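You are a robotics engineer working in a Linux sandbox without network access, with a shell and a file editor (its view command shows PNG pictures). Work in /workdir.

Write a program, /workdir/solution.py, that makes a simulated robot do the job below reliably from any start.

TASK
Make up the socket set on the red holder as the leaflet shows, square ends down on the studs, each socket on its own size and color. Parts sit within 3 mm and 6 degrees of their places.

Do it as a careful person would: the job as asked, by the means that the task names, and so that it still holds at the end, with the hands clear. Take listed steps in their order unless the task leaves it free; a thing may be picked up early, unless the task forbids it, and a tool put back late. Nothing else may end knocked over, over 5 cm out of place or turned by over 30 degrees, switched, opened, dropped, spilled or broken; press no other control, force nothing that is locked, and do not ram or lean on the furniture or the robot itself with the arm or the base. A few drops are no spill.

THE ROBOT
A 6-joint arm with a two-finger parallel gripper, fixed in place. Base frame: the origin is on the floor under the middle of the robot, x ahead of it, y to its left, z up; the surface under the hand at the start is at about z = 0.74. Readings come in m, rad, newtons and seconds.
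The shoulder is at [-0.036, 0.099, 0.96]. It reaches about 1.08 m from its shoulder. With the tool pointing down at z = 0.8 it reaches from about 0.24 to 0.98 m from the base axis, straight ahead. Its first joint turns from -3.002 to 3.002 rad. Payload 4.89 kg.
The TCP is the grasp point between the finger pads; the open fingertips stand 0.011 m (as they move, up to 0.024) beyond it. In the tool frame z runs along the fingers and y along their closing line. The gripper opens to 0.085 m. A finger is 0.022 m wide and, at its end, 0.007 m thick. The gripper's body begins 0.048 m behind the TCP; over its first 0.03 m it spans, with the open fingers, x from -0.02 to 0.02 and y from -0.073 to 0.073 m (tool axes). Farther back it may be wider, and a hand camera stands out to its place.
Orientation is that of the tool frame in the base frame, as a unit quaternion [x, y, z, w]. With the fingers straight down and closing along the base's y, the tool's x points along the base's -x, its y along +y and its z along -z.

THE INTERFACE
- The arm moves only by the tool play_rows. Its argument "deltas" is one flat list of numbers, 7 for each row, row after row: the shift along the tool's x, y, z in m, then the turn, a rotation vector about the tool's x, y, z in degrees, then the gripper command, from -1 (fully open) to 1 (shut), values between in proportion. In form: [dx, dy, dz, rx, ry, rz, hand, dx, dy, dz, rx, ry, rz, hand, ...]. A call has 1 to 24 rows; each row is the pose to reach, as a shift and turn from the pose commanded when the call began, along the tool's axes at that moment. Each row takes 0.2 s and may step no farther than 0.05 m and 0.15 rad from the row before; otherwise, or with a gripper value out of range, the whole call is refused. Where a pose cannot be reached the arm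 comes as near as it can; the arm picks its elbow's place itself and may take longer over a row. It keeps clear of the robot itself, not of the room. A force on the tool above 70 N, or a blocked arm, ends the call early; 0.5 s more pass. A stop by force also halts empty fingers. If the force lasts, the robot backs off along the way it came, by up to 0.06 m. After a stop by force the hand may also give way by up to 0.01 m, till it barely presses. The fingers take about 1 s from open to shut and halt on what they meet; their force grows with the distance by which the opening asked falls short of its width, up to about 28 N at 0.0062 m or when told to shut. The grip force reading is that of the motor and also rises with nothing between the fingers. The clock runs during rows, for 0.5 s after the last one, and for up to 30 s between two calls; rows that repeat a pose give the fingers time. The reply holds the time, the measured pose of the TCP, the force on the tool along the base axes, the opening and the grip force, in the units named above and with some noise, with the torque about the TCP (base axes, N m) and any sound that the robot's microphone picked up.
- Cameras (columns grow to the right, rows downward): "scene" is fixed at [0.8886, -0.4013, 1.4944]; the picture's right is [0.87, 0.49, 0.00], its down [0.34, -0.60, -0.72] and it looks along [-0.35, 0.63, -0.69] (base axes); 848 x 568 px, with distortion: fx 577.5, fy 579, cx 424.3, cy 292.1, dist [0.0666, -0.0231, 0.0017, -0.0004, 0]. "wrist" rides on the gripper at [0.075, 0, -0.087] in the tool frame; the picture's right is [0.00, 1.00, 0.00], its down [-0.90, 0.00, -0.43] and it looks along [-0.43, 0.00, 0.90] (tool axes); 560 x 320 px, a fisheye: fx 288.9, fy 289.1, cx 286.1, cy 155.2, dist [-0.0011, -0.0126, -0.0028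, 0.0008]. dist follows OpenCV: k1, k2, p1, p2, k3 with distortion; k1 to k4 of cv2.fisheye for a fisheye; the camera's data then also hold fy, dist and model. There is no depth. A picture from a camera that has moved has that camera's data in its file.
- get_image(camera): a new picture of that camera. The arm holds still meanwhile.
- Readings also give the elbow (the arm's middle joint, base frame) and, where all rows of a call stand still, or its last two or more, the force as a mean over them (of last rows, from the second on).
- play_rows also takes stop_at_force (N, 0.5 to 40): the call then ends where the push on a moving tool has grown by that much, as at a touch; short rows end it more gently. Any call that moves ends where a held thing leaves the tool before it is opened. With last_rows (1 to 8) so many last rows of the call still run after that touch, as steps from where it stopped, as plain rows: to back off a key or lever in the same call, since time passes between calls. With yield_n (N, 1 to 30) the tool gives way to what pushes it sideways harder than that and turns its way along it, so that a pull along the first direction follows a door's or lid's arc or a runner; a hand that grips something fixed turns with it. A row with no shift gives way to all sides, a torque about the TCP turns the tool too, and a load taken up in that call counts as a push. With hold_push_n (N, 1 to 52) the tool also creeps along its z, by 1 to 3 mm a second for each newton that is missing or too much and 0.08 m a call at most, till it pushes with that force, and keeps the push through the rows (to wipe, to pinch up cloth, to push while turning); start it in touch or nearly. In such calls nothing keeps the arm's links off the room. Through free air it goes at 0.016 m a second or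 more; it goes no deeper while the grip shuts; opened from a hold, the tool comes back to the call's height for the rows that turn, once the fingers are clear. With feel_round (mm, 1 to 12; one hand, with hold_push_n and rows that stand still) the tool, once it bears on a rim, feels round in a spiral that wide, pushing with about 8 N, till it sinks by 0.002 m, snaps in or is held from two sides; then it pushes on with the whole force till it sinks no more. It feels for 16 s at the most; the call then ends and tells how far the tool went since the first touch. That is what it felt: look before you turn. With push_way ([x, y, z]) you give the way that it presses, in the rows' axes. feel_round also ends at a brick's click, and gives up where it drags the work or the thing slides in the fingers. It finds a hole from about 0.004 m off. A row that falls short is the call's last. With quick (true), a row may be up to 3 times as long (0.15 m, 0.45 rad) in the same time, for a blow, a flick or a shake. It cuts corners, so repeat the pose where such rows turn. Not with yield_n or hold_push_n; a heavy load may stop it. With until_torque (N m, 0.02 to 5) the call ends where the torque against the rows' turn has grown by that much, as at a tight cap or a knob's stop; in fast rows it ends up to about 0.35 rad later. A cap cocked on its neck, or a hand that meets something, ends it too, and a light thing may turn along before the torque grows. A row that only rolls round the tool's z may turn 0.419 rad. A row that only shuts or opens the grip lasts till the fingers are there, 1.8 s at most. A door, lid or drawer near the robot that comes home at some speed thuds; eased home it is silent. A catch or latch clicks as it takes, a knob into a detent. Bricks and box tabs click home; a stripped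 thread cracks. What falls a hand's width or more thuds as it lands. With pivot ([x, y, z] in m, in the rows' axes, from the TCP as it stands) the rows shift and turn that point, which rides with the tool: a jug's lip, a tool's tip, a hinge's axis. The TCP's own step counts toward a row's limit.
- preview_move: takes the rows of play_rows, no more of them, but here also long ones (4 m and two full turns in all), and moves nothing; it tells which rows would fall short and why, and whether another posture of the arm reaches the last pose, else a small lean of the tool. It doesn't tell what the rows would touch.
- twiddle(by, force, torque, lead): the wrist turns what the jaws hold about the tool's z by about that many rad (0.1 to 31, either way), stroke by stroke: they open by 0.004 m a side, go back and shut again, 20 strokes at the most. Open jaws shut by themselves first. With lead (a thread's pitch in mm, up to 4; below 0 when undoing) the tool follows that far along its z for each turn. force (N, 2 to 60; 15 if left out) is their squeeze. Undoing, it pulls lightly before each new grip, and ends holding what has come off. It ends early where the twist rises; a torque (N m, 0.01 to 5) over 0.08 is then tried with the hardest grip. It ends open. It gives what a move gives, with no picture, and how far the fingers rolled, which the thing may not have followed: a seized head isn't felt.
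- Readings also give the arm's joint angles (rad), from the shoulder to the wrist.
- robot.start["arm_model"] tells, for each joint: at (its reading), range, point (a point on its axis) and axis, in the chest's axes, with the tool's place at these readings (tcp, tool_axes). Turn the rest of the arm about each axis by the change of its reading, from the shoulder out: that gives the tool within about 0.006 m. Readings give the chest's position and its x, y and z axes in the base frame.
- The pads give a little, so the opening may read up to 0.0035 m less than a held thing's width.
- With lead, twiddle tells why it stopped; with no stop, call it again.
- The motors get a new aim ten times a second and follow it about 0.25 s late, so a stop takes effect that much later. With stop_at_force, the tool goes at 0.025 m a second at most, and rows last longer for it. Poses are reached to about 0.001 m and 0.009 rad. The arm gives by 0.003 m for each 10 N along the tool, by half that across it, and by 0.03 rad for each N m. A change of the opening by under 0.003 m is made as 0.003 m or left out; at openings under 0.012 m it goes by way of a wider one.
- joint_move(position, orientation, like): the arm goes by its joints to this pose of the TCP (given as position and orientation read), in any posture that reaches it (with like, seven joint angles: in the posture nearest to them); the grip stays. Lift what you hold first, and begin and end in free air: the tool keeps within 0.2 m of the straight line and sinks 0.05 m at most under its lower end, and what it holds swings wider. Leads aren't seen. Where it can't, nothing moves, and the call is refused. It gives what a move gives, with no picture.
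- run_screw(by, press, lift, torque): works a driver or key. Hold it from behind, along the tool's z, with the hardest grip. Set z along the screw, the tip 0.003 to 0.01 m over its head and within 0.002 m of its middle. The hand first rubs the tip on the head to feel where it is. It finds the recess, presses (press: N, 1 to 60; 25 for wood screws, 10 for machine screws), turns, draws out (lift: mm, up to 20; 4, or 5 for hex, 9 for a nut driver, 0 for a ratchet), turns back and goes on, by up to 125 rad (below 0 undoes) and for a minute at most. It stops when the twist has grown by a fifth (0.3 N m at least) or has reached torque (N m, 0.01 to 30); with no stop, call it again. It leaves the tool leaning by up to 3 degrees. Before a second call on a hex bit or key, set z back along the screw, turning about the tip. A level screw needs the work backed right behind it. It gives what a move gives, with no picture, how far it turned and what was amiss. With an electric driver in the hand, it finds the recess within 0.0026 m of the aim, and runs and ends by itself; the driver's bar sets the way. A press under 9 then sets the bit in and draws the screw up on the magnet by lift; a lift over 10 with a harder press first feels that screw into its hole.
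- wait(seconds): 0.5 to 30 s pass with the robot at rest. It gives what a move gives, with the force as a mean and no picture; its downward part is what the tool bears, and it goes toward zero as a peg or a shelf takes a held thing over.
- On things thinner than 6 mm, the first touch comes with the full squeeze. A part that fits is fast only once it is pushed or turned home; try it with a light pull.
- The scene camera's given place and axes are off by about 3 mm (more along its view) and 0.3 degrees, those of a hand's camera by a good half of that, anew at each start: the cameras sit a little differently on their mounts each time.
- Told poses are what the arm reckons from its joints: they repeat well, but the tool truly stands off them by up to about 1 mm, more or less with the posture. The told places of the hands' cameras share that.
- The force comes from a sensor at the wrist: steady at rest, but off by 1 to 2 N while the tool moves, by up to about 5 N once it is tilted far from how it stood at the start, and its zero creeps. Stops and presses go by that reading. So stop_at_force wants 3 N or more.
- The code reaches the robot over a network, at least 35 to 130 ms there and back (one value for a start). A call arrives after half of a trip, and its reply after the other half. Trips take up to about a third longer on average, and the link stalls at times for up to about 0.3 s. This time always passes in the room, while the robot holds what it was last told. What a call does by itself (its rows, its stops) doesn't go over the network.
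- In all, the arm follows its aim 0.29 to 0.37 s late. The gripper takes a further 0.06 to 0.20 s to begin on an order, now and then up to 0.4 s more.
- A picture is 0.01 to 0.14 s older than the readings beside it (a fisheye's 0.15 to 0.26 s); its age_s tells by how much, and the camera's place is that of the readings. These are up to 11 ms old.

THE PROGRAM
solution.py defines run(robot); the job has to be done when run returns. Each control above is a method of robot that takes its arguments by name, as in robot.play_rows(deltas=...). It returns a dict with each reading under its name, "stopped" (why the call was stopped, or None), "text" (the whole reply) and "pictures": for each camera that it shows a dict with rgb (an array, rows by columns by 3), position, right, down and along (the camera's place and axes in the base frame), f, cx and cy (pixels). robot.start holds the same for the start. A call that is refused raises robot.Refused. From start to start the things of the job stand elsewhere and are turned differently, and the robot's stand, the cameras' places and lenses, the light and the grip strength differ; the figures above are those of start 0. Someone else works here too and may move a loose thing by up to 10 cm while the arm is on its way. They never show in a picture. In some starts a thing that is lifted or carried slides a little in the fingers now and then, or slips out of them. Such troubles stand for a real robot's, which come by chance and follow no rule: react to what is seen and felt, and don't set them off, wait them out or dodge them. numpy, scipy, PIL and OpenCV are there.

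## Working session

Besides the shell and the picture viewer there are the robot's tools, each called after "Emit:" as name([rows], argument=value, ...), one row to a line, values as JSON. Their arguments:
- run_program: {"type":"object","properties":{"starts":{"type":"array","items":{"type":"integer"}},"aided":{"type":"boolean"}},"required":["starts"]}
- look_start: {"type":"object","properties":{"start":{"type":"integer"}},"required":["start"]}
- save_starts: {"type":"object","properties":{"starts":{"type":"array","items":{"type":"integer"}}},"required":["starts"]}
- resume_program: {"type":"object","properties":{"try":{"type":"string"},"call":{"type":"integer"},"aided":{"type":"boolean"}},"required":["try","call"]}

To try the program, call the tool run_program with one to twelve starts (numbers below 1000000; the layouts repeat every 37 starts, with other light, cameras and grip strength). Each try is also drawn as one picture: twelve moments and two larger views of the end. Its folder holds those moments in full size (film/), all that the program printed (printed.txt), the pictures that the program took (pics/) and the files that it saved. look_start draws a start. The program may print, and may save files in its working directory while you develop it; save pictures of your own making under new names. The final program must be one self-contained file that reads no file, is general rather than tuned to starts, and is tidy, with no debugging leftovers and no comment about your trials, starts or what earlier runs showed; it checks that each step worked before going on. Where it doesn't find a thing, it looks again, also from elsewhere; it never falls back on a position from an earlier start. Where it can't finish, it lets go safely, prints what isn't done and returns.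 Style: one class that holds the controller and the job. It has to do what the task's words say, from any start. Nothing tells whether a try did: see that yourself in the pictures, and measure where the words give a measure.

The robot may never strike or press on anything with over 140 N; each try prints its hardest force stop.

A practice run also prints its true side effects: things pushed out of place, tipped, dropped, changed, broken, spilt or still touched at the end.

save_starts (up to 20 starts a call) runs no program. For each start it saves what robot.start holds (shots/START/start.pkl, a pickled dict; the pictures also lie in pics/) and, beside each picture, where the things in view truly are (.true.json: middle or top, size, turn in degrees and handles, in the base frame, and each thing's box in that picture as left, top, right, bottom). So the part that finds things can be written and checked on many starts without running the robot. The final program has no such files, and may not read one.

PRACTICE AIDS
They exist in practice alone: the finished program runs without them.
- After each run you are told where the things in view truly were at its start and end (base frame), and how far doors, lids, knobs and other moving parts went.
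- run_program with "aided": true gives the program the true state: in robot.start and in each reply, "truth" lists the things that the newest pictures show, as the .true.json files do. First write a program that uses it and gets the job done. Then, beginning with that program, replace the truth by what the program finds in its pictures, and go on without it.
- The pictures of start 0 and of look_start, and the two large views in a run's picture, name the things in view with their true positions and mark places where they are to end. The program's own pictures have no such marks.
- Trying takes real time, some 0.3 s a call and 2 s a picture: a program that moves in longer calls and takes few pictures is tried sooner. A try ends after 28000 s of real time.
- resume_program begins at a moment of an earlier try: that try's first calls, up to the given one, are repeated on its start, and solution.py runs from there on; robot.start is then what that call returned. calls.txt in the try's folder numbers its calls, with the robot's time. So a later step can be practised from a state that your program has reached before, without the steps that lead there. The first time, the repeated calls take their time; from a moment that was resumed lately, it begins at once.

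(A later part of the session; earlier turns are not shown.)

View /workdir/runs/026_start43/film.png

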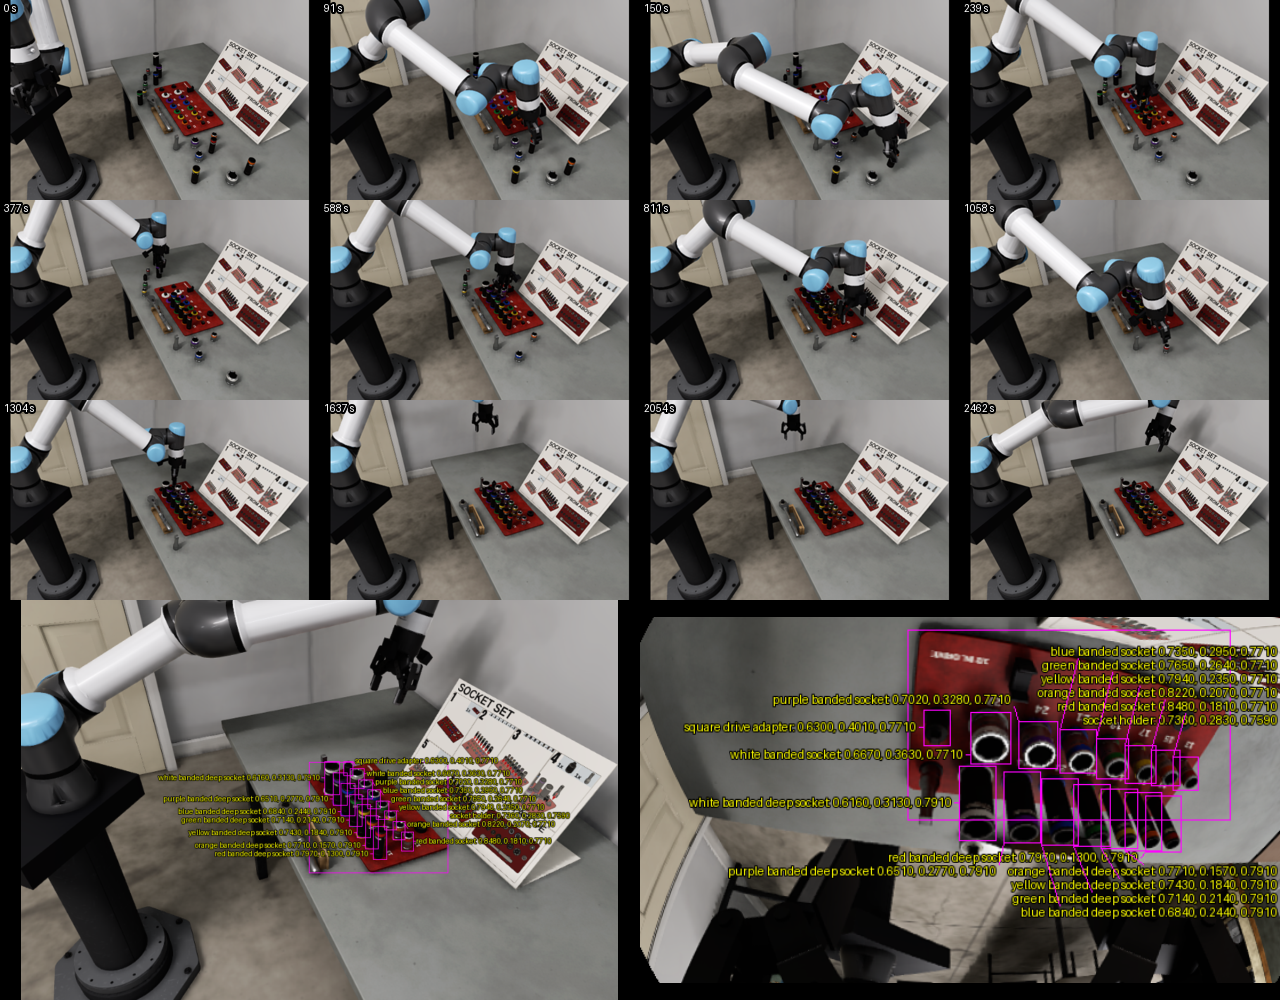

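```bash
cd /workdir; ls; wc -l src/*.py; cat src/70_handle.py
```

```text
__pycache__
ba.pkl
ba.py
ba2.py
ba3.py
build.py
core.py
data.py
dev.py
devjob.py
e1.py
e2.py
e3.py
e4.py
e5.py
e6.py
e7.py
ed.py
fallback1.py
final.py
final_solution.py
geo.py
lg.sh
m1.py
m2.py
m3.py
mont.py
ortho.py
pics
runs
shots
side.py
solution.py
src
src_old1
src_old2
src_old3
src_old4
start0
stub.py
t_ad.py
t_bench.py
t_c2.py
t_carry.py
t_col.py
t_crop.py
t_dbg.py
t_drops.py
t_e.py
t_e2.py
t_e3.py
t_end.py
t_far.py
t_fit.py
t_holder.py
t_log.py
t_look.py
t_lying.py
t_over.py
t_p339.py
t_plan.py
t_r.py
t_r2.py
t_room.py
t_rr.py
t_seated.py
t_show.py
t_survey.py
t_sv.py
t_way.py
t_win.py
t_x.py
v
   185 src/00_head.py
   174 src/10_body.py
   278 src/15_cues.py
   285 src/20_motion.py
    68 src/30_views.py
   206 src/40_holder.py
   137 src/45_score.py
   143 src/50_parts.py
   312 src/70_handle.py
    89 src/80_job.py
  1877 total

    # ---- Planning a grip ----

    @staticmethod
    def grip_places(part):
        """Where a part can be gripped, each as (point, width, whether by its ends); the usual place first."""
        axis = part.turn[:, 2]
        if part.kind == "ratchet":
            return [(part.foot + part.turn @ (BALANCE + off, 0, HANDLE_HEIGHT), part.width, False)
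                    for off in (0, -0.015, 0.015)]
        usual = part.grip_height if axis[2] > 0.97 else min(part.grip_height, 0.6 * part.height)
        places = [(part.foot + axis * usual, part.width, False)]
        for low, high, radius in part.profile[np.diff(part.profile[:, :2])[:, 0] > 0.02]:
            places += [(part.foot + axis * height, 2 * radius, False)
                       for height in np.linspace(low + 0.007, high - 0.007, 2 + int((high - low) / 0.025))]
        if abs(axis[2]) < 0.6:
            places += [(middle_of(part) + unit(np.cross(axis, UP)) * off, part.height, True) for off in (0, -0.007, 0.007)]
        return places

    @staticmethod
    def grip_rolls(part):
        """The rolls about a part's length at which to grip it. The ratchet's handle twists unless held by its flats."""
        if part.kind != "ratchet":
            return span(30, 15) * DEG if is_lying(part) else [0]
        roll = roll_of(part)
        flats = wrap(roll - 30 * DEG, 60 * DEG) + span(60, 60) * DEG
        return [roll] * int(abs(roll) < 2 * DEG) + [flat for flat in flats if abs(flat) < 45 * DEG]

    def grasps(self, part, tilt, roll=0.0, place=None, skew=None):
        """The grips on a part at one tilt and one roll about its length, each with the way it then sits in the hand.

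        With a skew the grip is a tight and shallow one, for where room is short; it turns the part by that angle.
        """
        point, width, by_ends = place or self.grip_places(part)[0]
        gap, depth = (PICK_GAP, 0.012) if skew is None else (RELEASE_GAP + 0.0135 * abs(skew), 0.008)
        foot, turn = point + spun(skew or 0) @ (part.foot - point), spun(skew or 0) @ part.turn
        spine = spine_of(imagined(part, foot, turn))
        if is_lying(part):
            yaws = bearing_of(spine) + (np.array([0, 1]) + by_ends / 2) * np.pi
        else:
            yaws = bearing_of(turn[:, 0]) + np.arange(0, 360, 5) * DEG
        grasps, tip = [], fingertip(width)
        lowest = max(heights_of(part)[0], TABLE, point[2] - (min(part.radius, depth) if is_lying(part) else 1)) + 0.0032
        for yaw in yaws:
            axes = tool_axes((yaw, tilt, 0))
            closing = spine * np.sign(axes[:, 1] @ spine) if by_ends else unit(axes[:, 1] - spine * (axes[:, 1] @ spine))
            axes = turned(spine * roll) @ least_turn(axes[:, 1], closing) @ axes
            if part.kind == "ratchet":
                width = ACROSS_FLATS if abs(axes[:, 1] @ turn[:, 1]) < 0.97 else part.width
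            pose = np.r_[point - axes[:, 2] * (tip - part.grip_depth), tool_angles(axes)]
            corner = pose[2] + tip * axes[2, 2] - 0.011 * abs(axes[2, 0])
            pose += way_out(pose) * max(lowest - corner, 0)
            grasps.append(Record(part=part, pose=pose, width=width, gap=gap, foot=(foot - pose[:3]) @ axes,
                                 turn=axes.T @ turn, upright=tool_angles(turn.T @ axes)))
        return grasps

    @staticmethod
    def placing(hold, point, yaws, slant=None, anchor=(0, 0, 0)):
        """Tool poses that bring a point of the held part to a place; upright, unless a (tilt, roll) is given."""
        yaws = np.asarray(yaws, float)[..., None]
        angles = np.concatenate([yaws, 0 * yaws + (hold.upright[1:] if slant is None else slant)], -1)
        return np.concatenate([point - tool_axes(angles) @ (hold.foot + hold.turn @ anchor), angles], -1)

    def shaft_clearance(self, poses, hold, gap, least=-1):
        """The room that the hand, open round a part, has on its way in to poses; roughly, where it is under the least."""
        poses, opening = np.reshape(poses, (-1, 6)), min(hold.width + 2 * gap, FULL_OPENING)
        rooms = self.clearance(poses, opening, hold.part)
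        roomy = poses[rooms >= least, None]
        way = way_out(roomy) * np.array([0, 0.012, 0.03, 0.03, 0.03])[:, None] + np.outer((0, 0, 0, 0.025, 0.06), RISE)
        rooms[rooms >= least] = self.clearance(roomy + way, opening, hold.part).min(-1)
        return rooms

    def grip_rooms(self, grasps, least):
        """The room on the way in to each of some grips of one kind."""
        return self.shaft_clearance([grasp.pose for grasp in grasps], grasps[0], grasps[0].gap, least) if grasps else []

    @staticmethod
    def twists(part):
        """The turns about a seat at which a part's square may drop in: the likely ones, and all in their order."""
        likely = {"ratchet": [0], "deep": [0, 5, -5, -10, 10],
                  "short": [0, 4, -4, -29, -34, -25, 29, 34, 25]}.get(part.kind, [])
        sweep = [] if part.kind == "ratchet" else [*range(0, 46, 5), *range(-5, -46, -5)]
        return np.array(likely or sweep) * DEG, np.array(likely + sweep) * DEG

    def seat_yaws(self, hold):
        """The tool's yaws at which the held part's square lines up with the holder's."""
        return self.holder[3] + hold.upright[0] + np.arange(1 if hold.part.kind == "ratchet" else 4) * np.pi / 2

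    def plan_fitting(self, part, least):
        """The best grip that takes a part straight to its seat, and the tool's yaw there; or None."""
        ratchet = part.kind == "ratchet"
        if not (ratchet or part.turn[2, 2] > 0.97):
            return None
        seat, best = to_world(self.holder, part.seat), (-np.inf, None)
        window = span(np.abs(self.twists(part)[0]).max(), 5 * DEG)
        rolls = self.grip_rolls(part)
        for tilt, roll in sorted(((tilt, roll) for tilt in span(24, 8) * DEG for roll in rolls),
                                 key=lambda slant: np.abs(slant).sum()):
            if best[0] > 0.005 - 0.02 * abs(tilt) - 0.005 * abs(roll):
                break
            grasps = [grasp for grasp in self.grasps(part, tilt, roll) if np.abs(grasp.upright[1:]).max() < 50 * DEG]
            picking = self.grip_rooms(grasps, least)
            if max(picking, default=-1) < least:
                continue
            circle = self.holder[3] + np.arange(72) * 5 * DEG
            for index, (grasp, room) in enumerate(zip(grasps, picking)):
                if index == 0 or ratchet:
                    placing = self.shaft_clearance(self.placing(grasp, seat, circle), grasp, 0, least - 0.001)
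                for yaw in self.seat_yaws(grasp):
                    steps = np.round((yaw + window - circle[0]) / (5 * DEG)).astype(int) % 72
                    tightest = min(room, placing[steps].min() + 0.001)
                    pick, place = self.unwound(grasp.pose), self.unwound(self.placing(grasp, seat, yaw))
                    score = (min(tightest, 0.009) - 0.02 * abs(tilt) - 0.005 * max(abs(roll), abs(grasp.upright[2]))
                             - 0.0004 * (abs(pick[3] - self.pose[3]) + abs(place[3] - pick[3])))
                    if tightest >= least and score > best[0]:
                        best = score, (grasp, yaw)
        return best[1]

    def free_spots(self, part, near):
        """Places on the table, well within reach, with room all round; the best and nearest to a point first."""
        spots = to_world(np.r_[self.holder[:3], self.bench()[3]], lattice(span(0.45, 0.015), span(0.24, 0.015)).reshape(-1, 3))
        room = np.minimum(*(self.gaps(spots + UP * height, part, 0.1) for height in (0.005, 0.05)))
        reach = np.linalg.norm(spots[:, :2] - self.shoulder[:2], axis=1)
        usable = self.on_table(spots, 0.01) & (room > part.radius + 0.02) & (reach > 0.42) & (reach < 0.86)
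        cost = (np.linalg.norm(spots - near, axis=1) + 8 * (0.1 - room) + 2 * np.maximum(reach - 0.75, 0)
                + 0.1 * ~self.on_table(spots, 0.04))
        chosen = []
        for spot in spots[usable][np.argsort(cost[usable])]:
            if len(chosen) < 14 and all(np.linalg.norm(spot - other) > 0.035 for other in chosen):
                chosen.append(spot)
        return chosen

    def can_stand(self, part):
        """Whether the hand can get at a lying part at the slant from which it is stood up."""
        return any(min(self.grip_rooms([self.grasps(part, way * tilt * DEG)[index] for tilt in (36, 48)], 0)) > LEAST_ROOM
                   for index, way in ((0, -1), (1, 1)))

    def plan_resting(self, hold):
        """A pose that lays the held ratchet on its rest by a flat of its handle, more upright than it lay there; or None."""
        part, middle = hold.part, to_world(self.rest, (hold.part.middle[0], 0, ON_REST + HANDLE_HEIGHT))
        for roll in np.array([0, 60, -60, 120, -120]) * DEG:
            rested = imagined(part, *poses_along(part, middle, heading(self.rest[3]), roll))
            if part.foot is not None and np.linalg.norm(middle_of(part) - middle) < 0.008 and (
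                    spine_of(part) @ spine_of(rested) > 0.99 and abs(roll) > abs(roll_of(part)) - 10 * DEG):
                break
            axes = rested.turn @ hold.turn.T
            pose = np.r_[rested.foot - axes @ hold.foot, tool_angles(axes)]
            if axes[2, 2] < -0.65 and self.shaft_clearance(pose, hold, RELEASE_GAP)[0] > 0:
                return pose
        return None

    def plan_putting(self, hold, pose, spots, lay):
        """A clear pose that stands the held part on one of some spots, or lays it there; or None."""
        part, slant, yaws = hold.part, hold.upright[1:], pose[3] + span(180, 10)[1:] * DEG
        if part.kind == "ratchet" and self.rest is not None:
            return self.plan_resting(hold)
        if lay:
            axes = tool_axes(pose[3:])
            spine = axes @ spine_of(imagined(part, hold.foot, hold.turn))
            level = unit(spine * (1, 1, 0)) if abs(spine[2]) < 0.97 else heading(pose[3]) * np.sign(pose[4] * spine[2])
            slant = tool_angles(least_turn(spine, level) @ axes)[1:]
        for spot in spots if abs(slant[0]) < STEEPEST and abs(slant[1]) < 45 * DEG else ():
            poses = (self.placing(hold, spot + UP * part.radius, yaws, slant, part.middle) if lay
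                     else self.placing(hold, spot, yaws))
            rooms = self.shaft_clearance(poses, hold, hold.gap, LEAST_ROOM)
            turns = np.abs(self.unwound(poses)[:, 3] - self.unwound(pose)[3])
            for index in np.argsort(0.001 * turns - np.minimum(rooms, 0.006)):
                axes = tool_axes(poses[index, 3:])
                copy = imagined(part, poses[index, :3] + axes @ hold.foot, axes @ hold.turn)
                if (rooms[index] >= LEAST_ROOM and self.gaps(skin_of(copy), part).min() > 0.015
                        and (not lay or self.on_table(skin_of(copy)[::5]).all() and self.can_stand(copy))):
                    return poses[index]
        return None

    def plan_moving(self, part, least, away_from=None):
        """A grip on a part and a pose that stands it on a free spot, or failing that lays it there; or None."""
        spots = [spot for spot in self.free_spots(part, middle_of(part))
                 if away_from is None or np.linalg.norm(spot - away_from) > 0.12]
        ratchet, lying, places = part.kind == "ratchet", is_lying(part), self.grip_places(part)
        lay = bool(lying or part.turn[2, 2] < 0)
        manners = [(False, places[0], None)] * (not ratchet) + [(True, places[0], None)] * lay + [
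            (lay, place, skew * DEG) for skew in ((0, 12, -12, 24, -24) if lying and not ratchet else (0,)) for place in places]
        for lay, place, skew in manners:
            options = []
            for roll in [0] if place[2] else self.grip_rolls(part):
                grasps = [grasp for tilt in span(60, 6 if lying else 12) * DEG if lying or not lay or abs(tilt) > np.pi / 2 - STEEPEST
                          for grasp in self.grasps(part, tilt, roll, place, skew)
                          if lay or np.abs(grasp.upright[1:]).max() < STEEPEST]
                for grasp, room in zip(grasps, self.grip_rooms(grasps, least)):
                    slant = max(abs(grasp.pose[4]), 0 if lay else abs(grasp.upright[1])) + abs(roll)
                    if room >= least:
                        options.append((min(room, 0.006) - 0.008 * slant - 0.05 * ratchet * grasp.turn[2, 2]
                                        - 0.0004 * abs(self.unwound(grasp.pose)[3] - self.pose[3]), grasp))
            for _, grasp in sorted(options, key=lambda option: -option[0])[:6]:
                pose = self.plan_putting(grasp, grasp.pose, spots, lay)
                if pose is not None:
                    return grasp, pose
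        return None

    # ---- Handling ----

    def carrying(self, pose):
        """A pose raised so that the held part clears the studs."""
        axes = tool_axes(pose[3:])
        lowest = heights_of(imagined(self.held.part, pose[:3] + axes @ self.held.foot, axes @ self.held.turn))[0]
        return pose + RISE * max(CARRY_HEIGHT - lowest, 0.02)

    def above(self, part, pose, width):
        """The pose on the way out from a grip at which the fingertips are just clear of the part's top."""
        axes = tool_axes(pose[3:])
        tip = pose[2] + fingertip(width) * axes[2, 2] - 0.011 * abs(axes[2, 0])
        return pose + way_out(pose) * max(heights_of(part)[1] + 0.007 - tip, 0.005)

    def pick(self, grasp):
        """Grips a part and lifts it."""
        part, pose = grasp.part, self.unwound(grasp.pose)
        near = self.above(part, pose, grasp.width)
        self.opening = min(grasp.width + 2 * grasp.gap, FULL_OPENING)
        self.travel(near + RISE * 0.012)
        if not self.creep(pose, force=10):
            raise Trouble(f"the fingers met something on their way to the {part.name}")
        self.set_fingers(0.0)
        width = self.reply["gripper_width"]
        self.note("grip", part.name, width)
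        if abs(width - grasp.width) > (0.0012 if part.kind == "ratchet" else 0.003):
            self.let_go(part, max(width, grasp.width), grasp.gap)
            if width < 0.005 or part.kind != "ratchet":
                self.doubt(part, empty=width < 0.005)
            raise Trouble(f"the fingers shut to {width / MM:.1f} mm on the {part.name}")
        grasp.foot = grasp.foot + (pose[:3] - self.measured()[0]) @ tool_axes(pose[3:]) * (1, 0, 1)
        self.held, part.foot, part.seated, part.searches, part.ruled_out = grasp, None, False, 0, []
        self.glide(self.pose + RISE * 0.012, self.carrying(self.pose), speed=0.1)

    def let_go(self, part, width, gap):
        """Opens the fingers a little and draws them off a part."""
        self.held = None
        self.set_fingers(min(width + 2 * gap, FULL_OPENING))
        clear = self.above(part, self.pose, self.opening)
        self.glide(clear, self.clear_above(clear, opening=FULL_OPENING), speed=0.1)

    def put(self, pose):
        """Lowers the held part till the table or the rest takes it, and lets go."""
        hold, part, pose = self.held, self.held.part, self.unwound(pose)
        self.travel(self.carrying(pose))
        self.creep(pose - RISE * 0.008, force=4)
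        self.creep(self.pose + RISE * 0.0005)
        there = self.carried()
        if is_upright(there):
            there.turn = spun(bearing_of(there.turn[:, 0]))
            there.foot[2] = self.holder[2] + ON_REST * (part.kind == "ratchet")
        self.adopt(part, there)
        part.set_down = is_upright(part) and part.kind != "ratchet"
        self.let_go(part, hold.width, RELEASE_GAP if part.kind == "ratchet" else hold.gap)

    def press(self, yaw, offset):
        """Presses the held part towards a point off its seat, and gives the height over the seat at which it stays."""
        seat = self.held.part.seat
        self.creep(self.placing(self.held, to_world(self.holder, seat + offset), yaw))
        height = self.carried().foot[2] - self.holder[2] - seat[2]
        self.note("press", round(height / MM, 1), np.round(offset / MM, 1), round((yaw - self.yaw0) / DEG),
                  self.reply["wrist_torque"][2], np.round(self.reply["contact_force"], 1))
        return height

    def is_caught(self, yaw, offset):
        """Whether the held part's square has caught: it then resists a twist either way, or the ratchet a shove."""
        felt = []
        for way in (1, -1):
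            if self.held.part.kind == "ratchet":
                self.press(yaw, offset + (way * 0.003, 0, 0))
                felt.append(self.reply["contact_force"] @ heading(self.holder[3]) / 5)
            else:
                self.press(yaw + way * 8 * DEG, offset)
                felt.append(self.reply["wrist_torque"][2] / 0.1)
        self.note("caught?", self.held.part.kind, felt[1] - felt[0])
        return felt[1] - felt[0] > 1

    def trials(self, yaw):
        """The yaws and the shifts off its seat at which to try the held part, as far as the hand has room."""
        hold = self.held
        if hold.part.kind == "ratchet":
            return [(yaw, heading(angle) * radius) for radius, count in ((0, 1), (0.0025, 6), (0.0048, 11))
                    for angle in np.arange(count) * 2 * np.pi / count]
        twists = self.twists(hold.part)[1]
        rooms = self.clearance(self.placing(hold, to_world(self.holder, hold.part.seat), yaw + twists),
                               hold.width, spare=0)
        return [(yaw + twist, 0 * UP) for twist in twists
                if not twist or rooms[(twists * twist >= 0) & (np.abs(twists) <= abs(twist))].min() > 0]

    def seat(self, yaw):
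        """Carries the held part to its seat, feels for where its square drops in, and pushes it home."""
        hold, part = self.held, self.held.part
        self.travel(self.carrying(self.placing(hold, to_world(self.holder, part.seat), yaw)))
        self.check_holder(self.prepare([self.look()])[0])
        seat = to_world(self.holder, part.seat)
        yaw = self.yaw0 = self.unwound(self.placing(hold, seat, yaw + min(wrap(self.seat_yaws(hold) - yaw), key=abs)))[3]
        self.travel(self.carrying(self.placing(hold, seat, yaw)))
        rise = 0.0 if part.kind == "ratchet" else 0.006
        for count, (yaw, shift) in enumerate(self.trials(yaw)):
            height = self.press(yaw, shift + UP * rise)
            stopped = height > rise + 0.002
            if (count == 0 or not stopped) and self.is_caught(yaw, shift + UP * (height + 0.004 * stopped)):
                for _ in range(3):
                    rise = height - 0.007
                    height = self.press(yaw, shift + UP * rise)
                    if height > rise + 0.0045:
                        break
                part.seated = True
                self.set_holder(self.holder)
                return self.let_go(part, hold.width, RELEASE_GAP)
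            if count == 0 or not stopped:
                rise = height - 0.0055
        raise Trouble(f"the {part.name} did not go onto its seat")
```

```bash
cd /workdir; cat src/80_job.py; cat src/00_head.py
```

```text
    # ---- The job ----

    def note(self, *words):
        pass

    def fit(self, part):
        """One step towards getting a part onto its seat: there directly, or else to a better place first."""
        self.inspect(part)
        for least in (LEAST_ROOM, 0, -0.003):
            if plan := self.plan_fitting(part, least):
                self.pick(plan[0])
                return self.seat(plan[1])
            plan = None if part.set_down else self.plan_moving(part, least)
            for other in sorted(self.placed(part), key=lambda other: np.linalg.norm(middle_of(other) - middle_of(part))):
                if not (plan or least < LEAST_ROOM or other.seated or other.set_down or other.kind == "ratchet"
                        or np.linalg.norm(middle_of(other) - middle_of(part)) > 0.09):
                    self.inspect(other)
                    plan = self.plan_moving(other, least, middle_of(part))
            if plan:
                self.pick(plan[0])
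                return self.put(plan[1])
        part.set_down = False
        self.doubt(part)
        raise Trouble(f"there is no room to grip the {part.name}")

    def recover(self, height=0.135):
        """Leaves the hand empty and above the parts. What it holds goes to a free spot, or else straight down."""
        for attempt in range(4):
            try:
                self.take_measured_pose()
                self.set_fingers(self.opening)
                if self.held:
                    self.glide(self.carrying(self.pose), speed=0.06)
                    part, there = self.held.part, middle_of(self.carried())
                    spots = self.free_spots(part, there)
                    for lay in (False, True) if attempt < 2 else ():
                        pose = self.held and self.plan_putting(self.held, self.pose, spots, lay)
                        if pose is not None:
                            self.put(pose)
                if self.held:
                    self.creep(self.pose - RISE * (heights_of(self.carried())[0] - TABLE), force=4)
                    there, width = self.carried(), self.held.width
                    self.lose(self.held.part, middle_of(there))
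                    self.let_go(there, width, RELEASE_GAP)
                out = self.pose + way_out(self.pose) * 0.02
                top = self.within_reach(np.r_[out[:2], max(out[2], TABLE + height), out[3:]])
                return self.glide(out, self.clear_above(top, opening=FULL_OPENING), speed=0.1)
            except (Trouble, self.robot.Refused) as trouble:
                self.note("TROUBLE in recover", trouble)

    def make_up(self, step):
        """Seats the parts of one step of the leaflet, and looks whether they sit."""
        checked = False
        while True:
            lost = [part for part in self.parts if part.foot is None and part.searches < 3]
            waiting = [part for part in self.placed() if not part.seated and part.misses < 12
                       and any(part is other for other in step)]
            seated = [part for part in step if part.seated]
            try:
                if lost:
                    self.seek(lost[0])
                elif waiting:
                    part, checked = min(waiting, key=lambda part: part.misses // 4), False
                    part.misses += 1
                    self.fit(part)
                elif checked or not seated:
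                    return
                else:
                    checked = True
                    self.check_seats(seated)
            except (Trouble, self.robot.Refused) as trouble:
                self.note("TROUBLE", trouble)
                self.recover()

    def work(self):
        try:
            self.survey(self.find_bench())
            for step in self.steps + [self.parts]:
                self.make_up(step)
        except (Trouble, self.robot.Refused) as trouble:
            print(f"Stopped: {trouble}.")
        self.recover(height=0.24)
        missing = [part.name for part in self.parts if not part.seated]
        print(f"Not done: {', '.join(missing)}." if missing else "The socket set is made up.")


def run(robot):
    SocketSet(robot).work()
"""Makes up the socket set on the red holder, in the order that the leaflet gives.

Lengths are in metres and angles in radians. A tool pose is (x, y, z, yaw, tilt, roll): yaw is
the way the hand camera looks, tilt leans the fingers that way and roll slopes their closing line.
A part's pose is its foot (the middle of its square end) and its turn (its axes as matrix columns,
z away from the square end, x along a flat of the square and along the ratchet's handle).
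"""
from types import SimpleNamespace as Record

import cv2
import numpy as np
from scipy.optimize import least_squares
from scipy.spatial.transform import Rotation

MM = 0.001
DEG = np.pi / 180
UP = np.array([0.0, 0.0, 1.0])
RISE = np.array([0.0, 0.0, 1.0, 0.0, 0.0, 0.0])

# The robot.
FULL_OPENING = 0.0852
CAMERA_AT = np.array([0.075, 0.0, -0.087])
CAMERA_LEAN = 25.4 * DEG
TABLE = 0.74
CARRY_HEIGHT = TABLE + 0.046
PICK_GAP, RELEASE_GAP = 5 * MM, 2.5 * MM
LEAST_ROOM, AMPLE_ROOM = 2 * MM, 13 * MM
STEEPEST = 62 * DEG

# Likenesses of a part: below GONE it is not there, UNSEEN tells nothing, above PRESENT it seems to be
# there and above SURE there is no need to look elsewhere.
GONE, UNSEEN, PRESENT, SURE = 0.38, 0.45, 0.6, 0.72

# The contrast of the edges of the extension, which mirrors the table.
FAINT = 0.05

# The holder, in its own axes: x towards the large sizes, y towards the deep row, z from the table.
PLATE = np.array([185, 100, 10.5]) * MM
STUD_X = np.array([-152.0, -114.1, -74.8, -33.8, 9.4, 55.55, 105.55, 157.95]) * MM
DISC_RADII = np.array([13.7, 14.2, 15.2, 16.0, 17.2, 19.1, 21.2, 13.7]) * MM
DEEP_ROW, SHORT_ROW = 64 * MM, -8 * MM
SEAT, STUD_TOP = 12 * MM, 25.5 * MM
BOSS = np.array([-110, -72, 22.5]) * MM
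CRADLE = np.array([88, -72, 39]) * MM
NUMERALS = np.array([(x, row + y * MM, PLATE[2]) for row in (DEEP_ROW, SHORT_ROW) for x, y in zip(
    np.array([-151.41, -113.75, -75.14, -33.39, 8.78, 55.6, 104.93]) * MM,
    (-29.15, -29.03, -28.58, -29.02, -29.3, -29.15, -28.64))])

# The sockets, from the smallest to the largest.
COLOURS = ("red", "orange", "yellow", "green", "blue", "purple", "white")
HUES = (2, 20, 47, 130, 228, 271, None)
RADII = np.array([11.2, 11.8, 12.6, 13.6, 14.8, 16.6, 18.6]) * MM
BORES = np.array([13, 15, 17, 19, 21, 24, 27]) * MM
BAND = np.array([10.5, 2.0]) * MM
SQUARE = 12.7 * MM

# The ratchet in its own axes: the handle's sections (from, to, radius) and height, half the head's
# outline with its lower and upper face, the lever (x, z, radius), the point of balance, and the
# height of its foot while it lies on its rest.
HANDLE = np.array([(42, 120, 6.1), (134, 226, 9.2)]) * MM
HANDLE_HEIGHT = 24.6 * MM
HEAD = np.array([(-20.3, 0), (-18.8, 7.8), (-14.4, 14.4), (-7.8, 18.8), (0, 20.3), (5.6, 19.5), (14.6, 16.6),
                 (23.5, 13.7), (32.5, 10.8), (41.5, 7.9)]) * MM
HEAD_FACES = np.array([15.5, 31.75]) * MM
LEVER = np.array([22.5, 35.3, 5.6]) * MM
BALANCE, ACROSS_FLATS = 82 * MM, 14.1 * MM
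ON_REST = 5.4 * MM

# The ratchet's rest as blocks: their place along the handle and their half sizes.
REST = np.array([(130, 82, 18, 5), (57, 8, 18, 12), (204, 8, 18, 11)]) * MM

# The leaflet: its lean, and its dark red pictures as (left, right, bottom, top) on the board.
LEAFLET_LEAN = 30 * DEG
LEAFLET_SIZE = (0.43, 0.30)
LEAFLET_PANELS = np.array([(62, 200, 27, 103), (-75, 30, 38, 85), (-192, -118, 170, 197)]) * MM


def unit(vectors):
    return vectors / (np.linalg.norm(vectors, axis=-1, keepdims=True) + 1e-12)


def wrap(angle, period=2 * np.pi):
    return (angle + period / 2) % period - period / 2


def heading(angle):
    """Level unit vectors for angles about the upright."""
    return np.stack([np.cos(angle), np.sin(angle), np.zeros(np.shape(angle))], -1)


def bearing_of(vectors):
    return np.arctan2(vectors[..., 1], vectors[..., 0])


def spun(angle):
    """The matrices of turns about the upright."""
    return np.stack([heading(angle), heading(angle + np.pi / 2), UP + 0 * heading(angle)], -1)


def turned(rotation_vectors):
    return Rotation.from_rotvec(rotation_vectors).as_matrix()


def least_turn(start, goal):
    """The matrix of the smallest turn that takes one direction to another."""
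    normal = np.cross(start, goal)
    return turned(unit(normal) * np.arctan2(np.linalg.norm(normal), start @ goal))


def to_world(frame, points):
    """Points given in a frame (x, y, z, yaw), in base axes."""
    return np.asarray(points) @ spun(frame[3]).T + frame[:3]


def tool_axes(angles):
    """The tool's axes as matrix columns, for one (yaw, tilt, roll) or many."""
    yaw, tilt, roll = np.moveaxis(np.asarray(angles, float), -1, 0)
    ahead, left = heading(yaw), heading(yaw + np.pi / 2)
    side = left * np.cos(roll)[..., None] + UP * np.sin(roll)[..., None]
    up, cos, sin = np.cross(ahead, side), np.cos(tilt)[..., None], np.sin(tilt)[..., None]
    return np.stack([-ahead * cos - up * sin, side, ahead * sin - up * cos], -1)


def tool_angles(axes):
    return np.array([bearing_of(axes[:, 1]) - np.pi / 2, np.arctan2(-axes[2, 0], -axes[2, 2]),
                     np.arcsin(np.clip(axes[2, 1], -1, 1))])


def way_out(poses):
    """The change of pose that draws open fingers up and off what is between them, for each metre."""
    poses = np.asarray(poses)
    up = np.cross(heading(poses[..., 3]), tool_axes(poses[..., 3:])[..., 1])
    return np.concatenate([up, 0 * up], -1)


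def lattice(xs, ys, z=0.0):
    """Points on a level grid, rows along y and columns along x."""
    x, y = np.meshgrid(xs, ys)
    return np.stack([x, y, np.full(x.shape, z)], -1)


def span(half, step):
    """Evenly spaced values from -half to half, zero among them."""
    count = int(round(half / step))
    return np.arange(-count, count + 1) * step


def project(view, points):
    """The pixels at which a view shows points."""
    local = (np.asarray(points) - view.position) @ view.axes.T
    x, y, z, k = local[..., 0], local[..., 1], local[..., 2], view.dist
    if view.fisheye:
        off = np.hypot(x, y) + 1e-12
        angle = np.minimum(np.arctan2(off, z), 1.4)
        a2 = angle * angle
        scale = angle * (1 + a2 * (k[0] + a2 * (k[1] + a2 * (k[2] + a2 * k[3])))) / off
        u, v = x * scale, y * scale
    else:
        x, y = x / np.maximum(z, 1e-3), y / np.maximum(z, 1e-3)
        r2 = np.minimum(x * x + y * y, 1.5)
        scale = 1 + r2 * (k[0] + r2 * (k[1] + r2 * k[4]))
        u = x * scale + 2 * k[2] * np.clip(x * y, -1, 1) + k[3] * (r2 + 2 * np.minimum(x * x, 1))
        v = y * scale + 2 * k[3] * np.clip(x * y, -1, 1) + k[2] * (r2 + 2 * np.minimum(y * y, 1))
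    return np.stack([view.focal[0] * u + view.centre[0], view.focal[1] * v + view.centre[1]], -1)


def sample(image, pixels):
    """An image's values at pixels, zero beyond its border."""
    flat = np.asarray(pixels, np.float32).reshape(-1, 2)
    padded = np.zeros((-(-len(flat) // 1024) * 1024, 2), np.float32)
    padded[:len(flat)] = flat
    values = cv2.remap(image, padded.reshape(-1, 1024, 2), None, cv2.INTER_LINEAR)
    return values.reshape((-1,) + image.shape[2:])[:len(flat)].reshape(pixels.shape[:-1] + image.shape[2:])


def correlation(a, b, weight):
    """The weighted correlation of a and b along their last axis."""
    total = weight.sum(-1, keepdims=True) + 1e-9
    a = a - (a * weight).sum(-1, keepdims=True) / total
    b = b - (b * weight).sum(-1, keepdims=True) / total
    return (a * b * weight).sum(-1) / np.sqrt((a * a * weight).sum(-1) * (b * b * weight).sum(-1) + 1e-9)


def brightest(colours):
    return np.maximum(np.maximum(colours[..., 0], colours[..., 1]), colours[..., 2])
```

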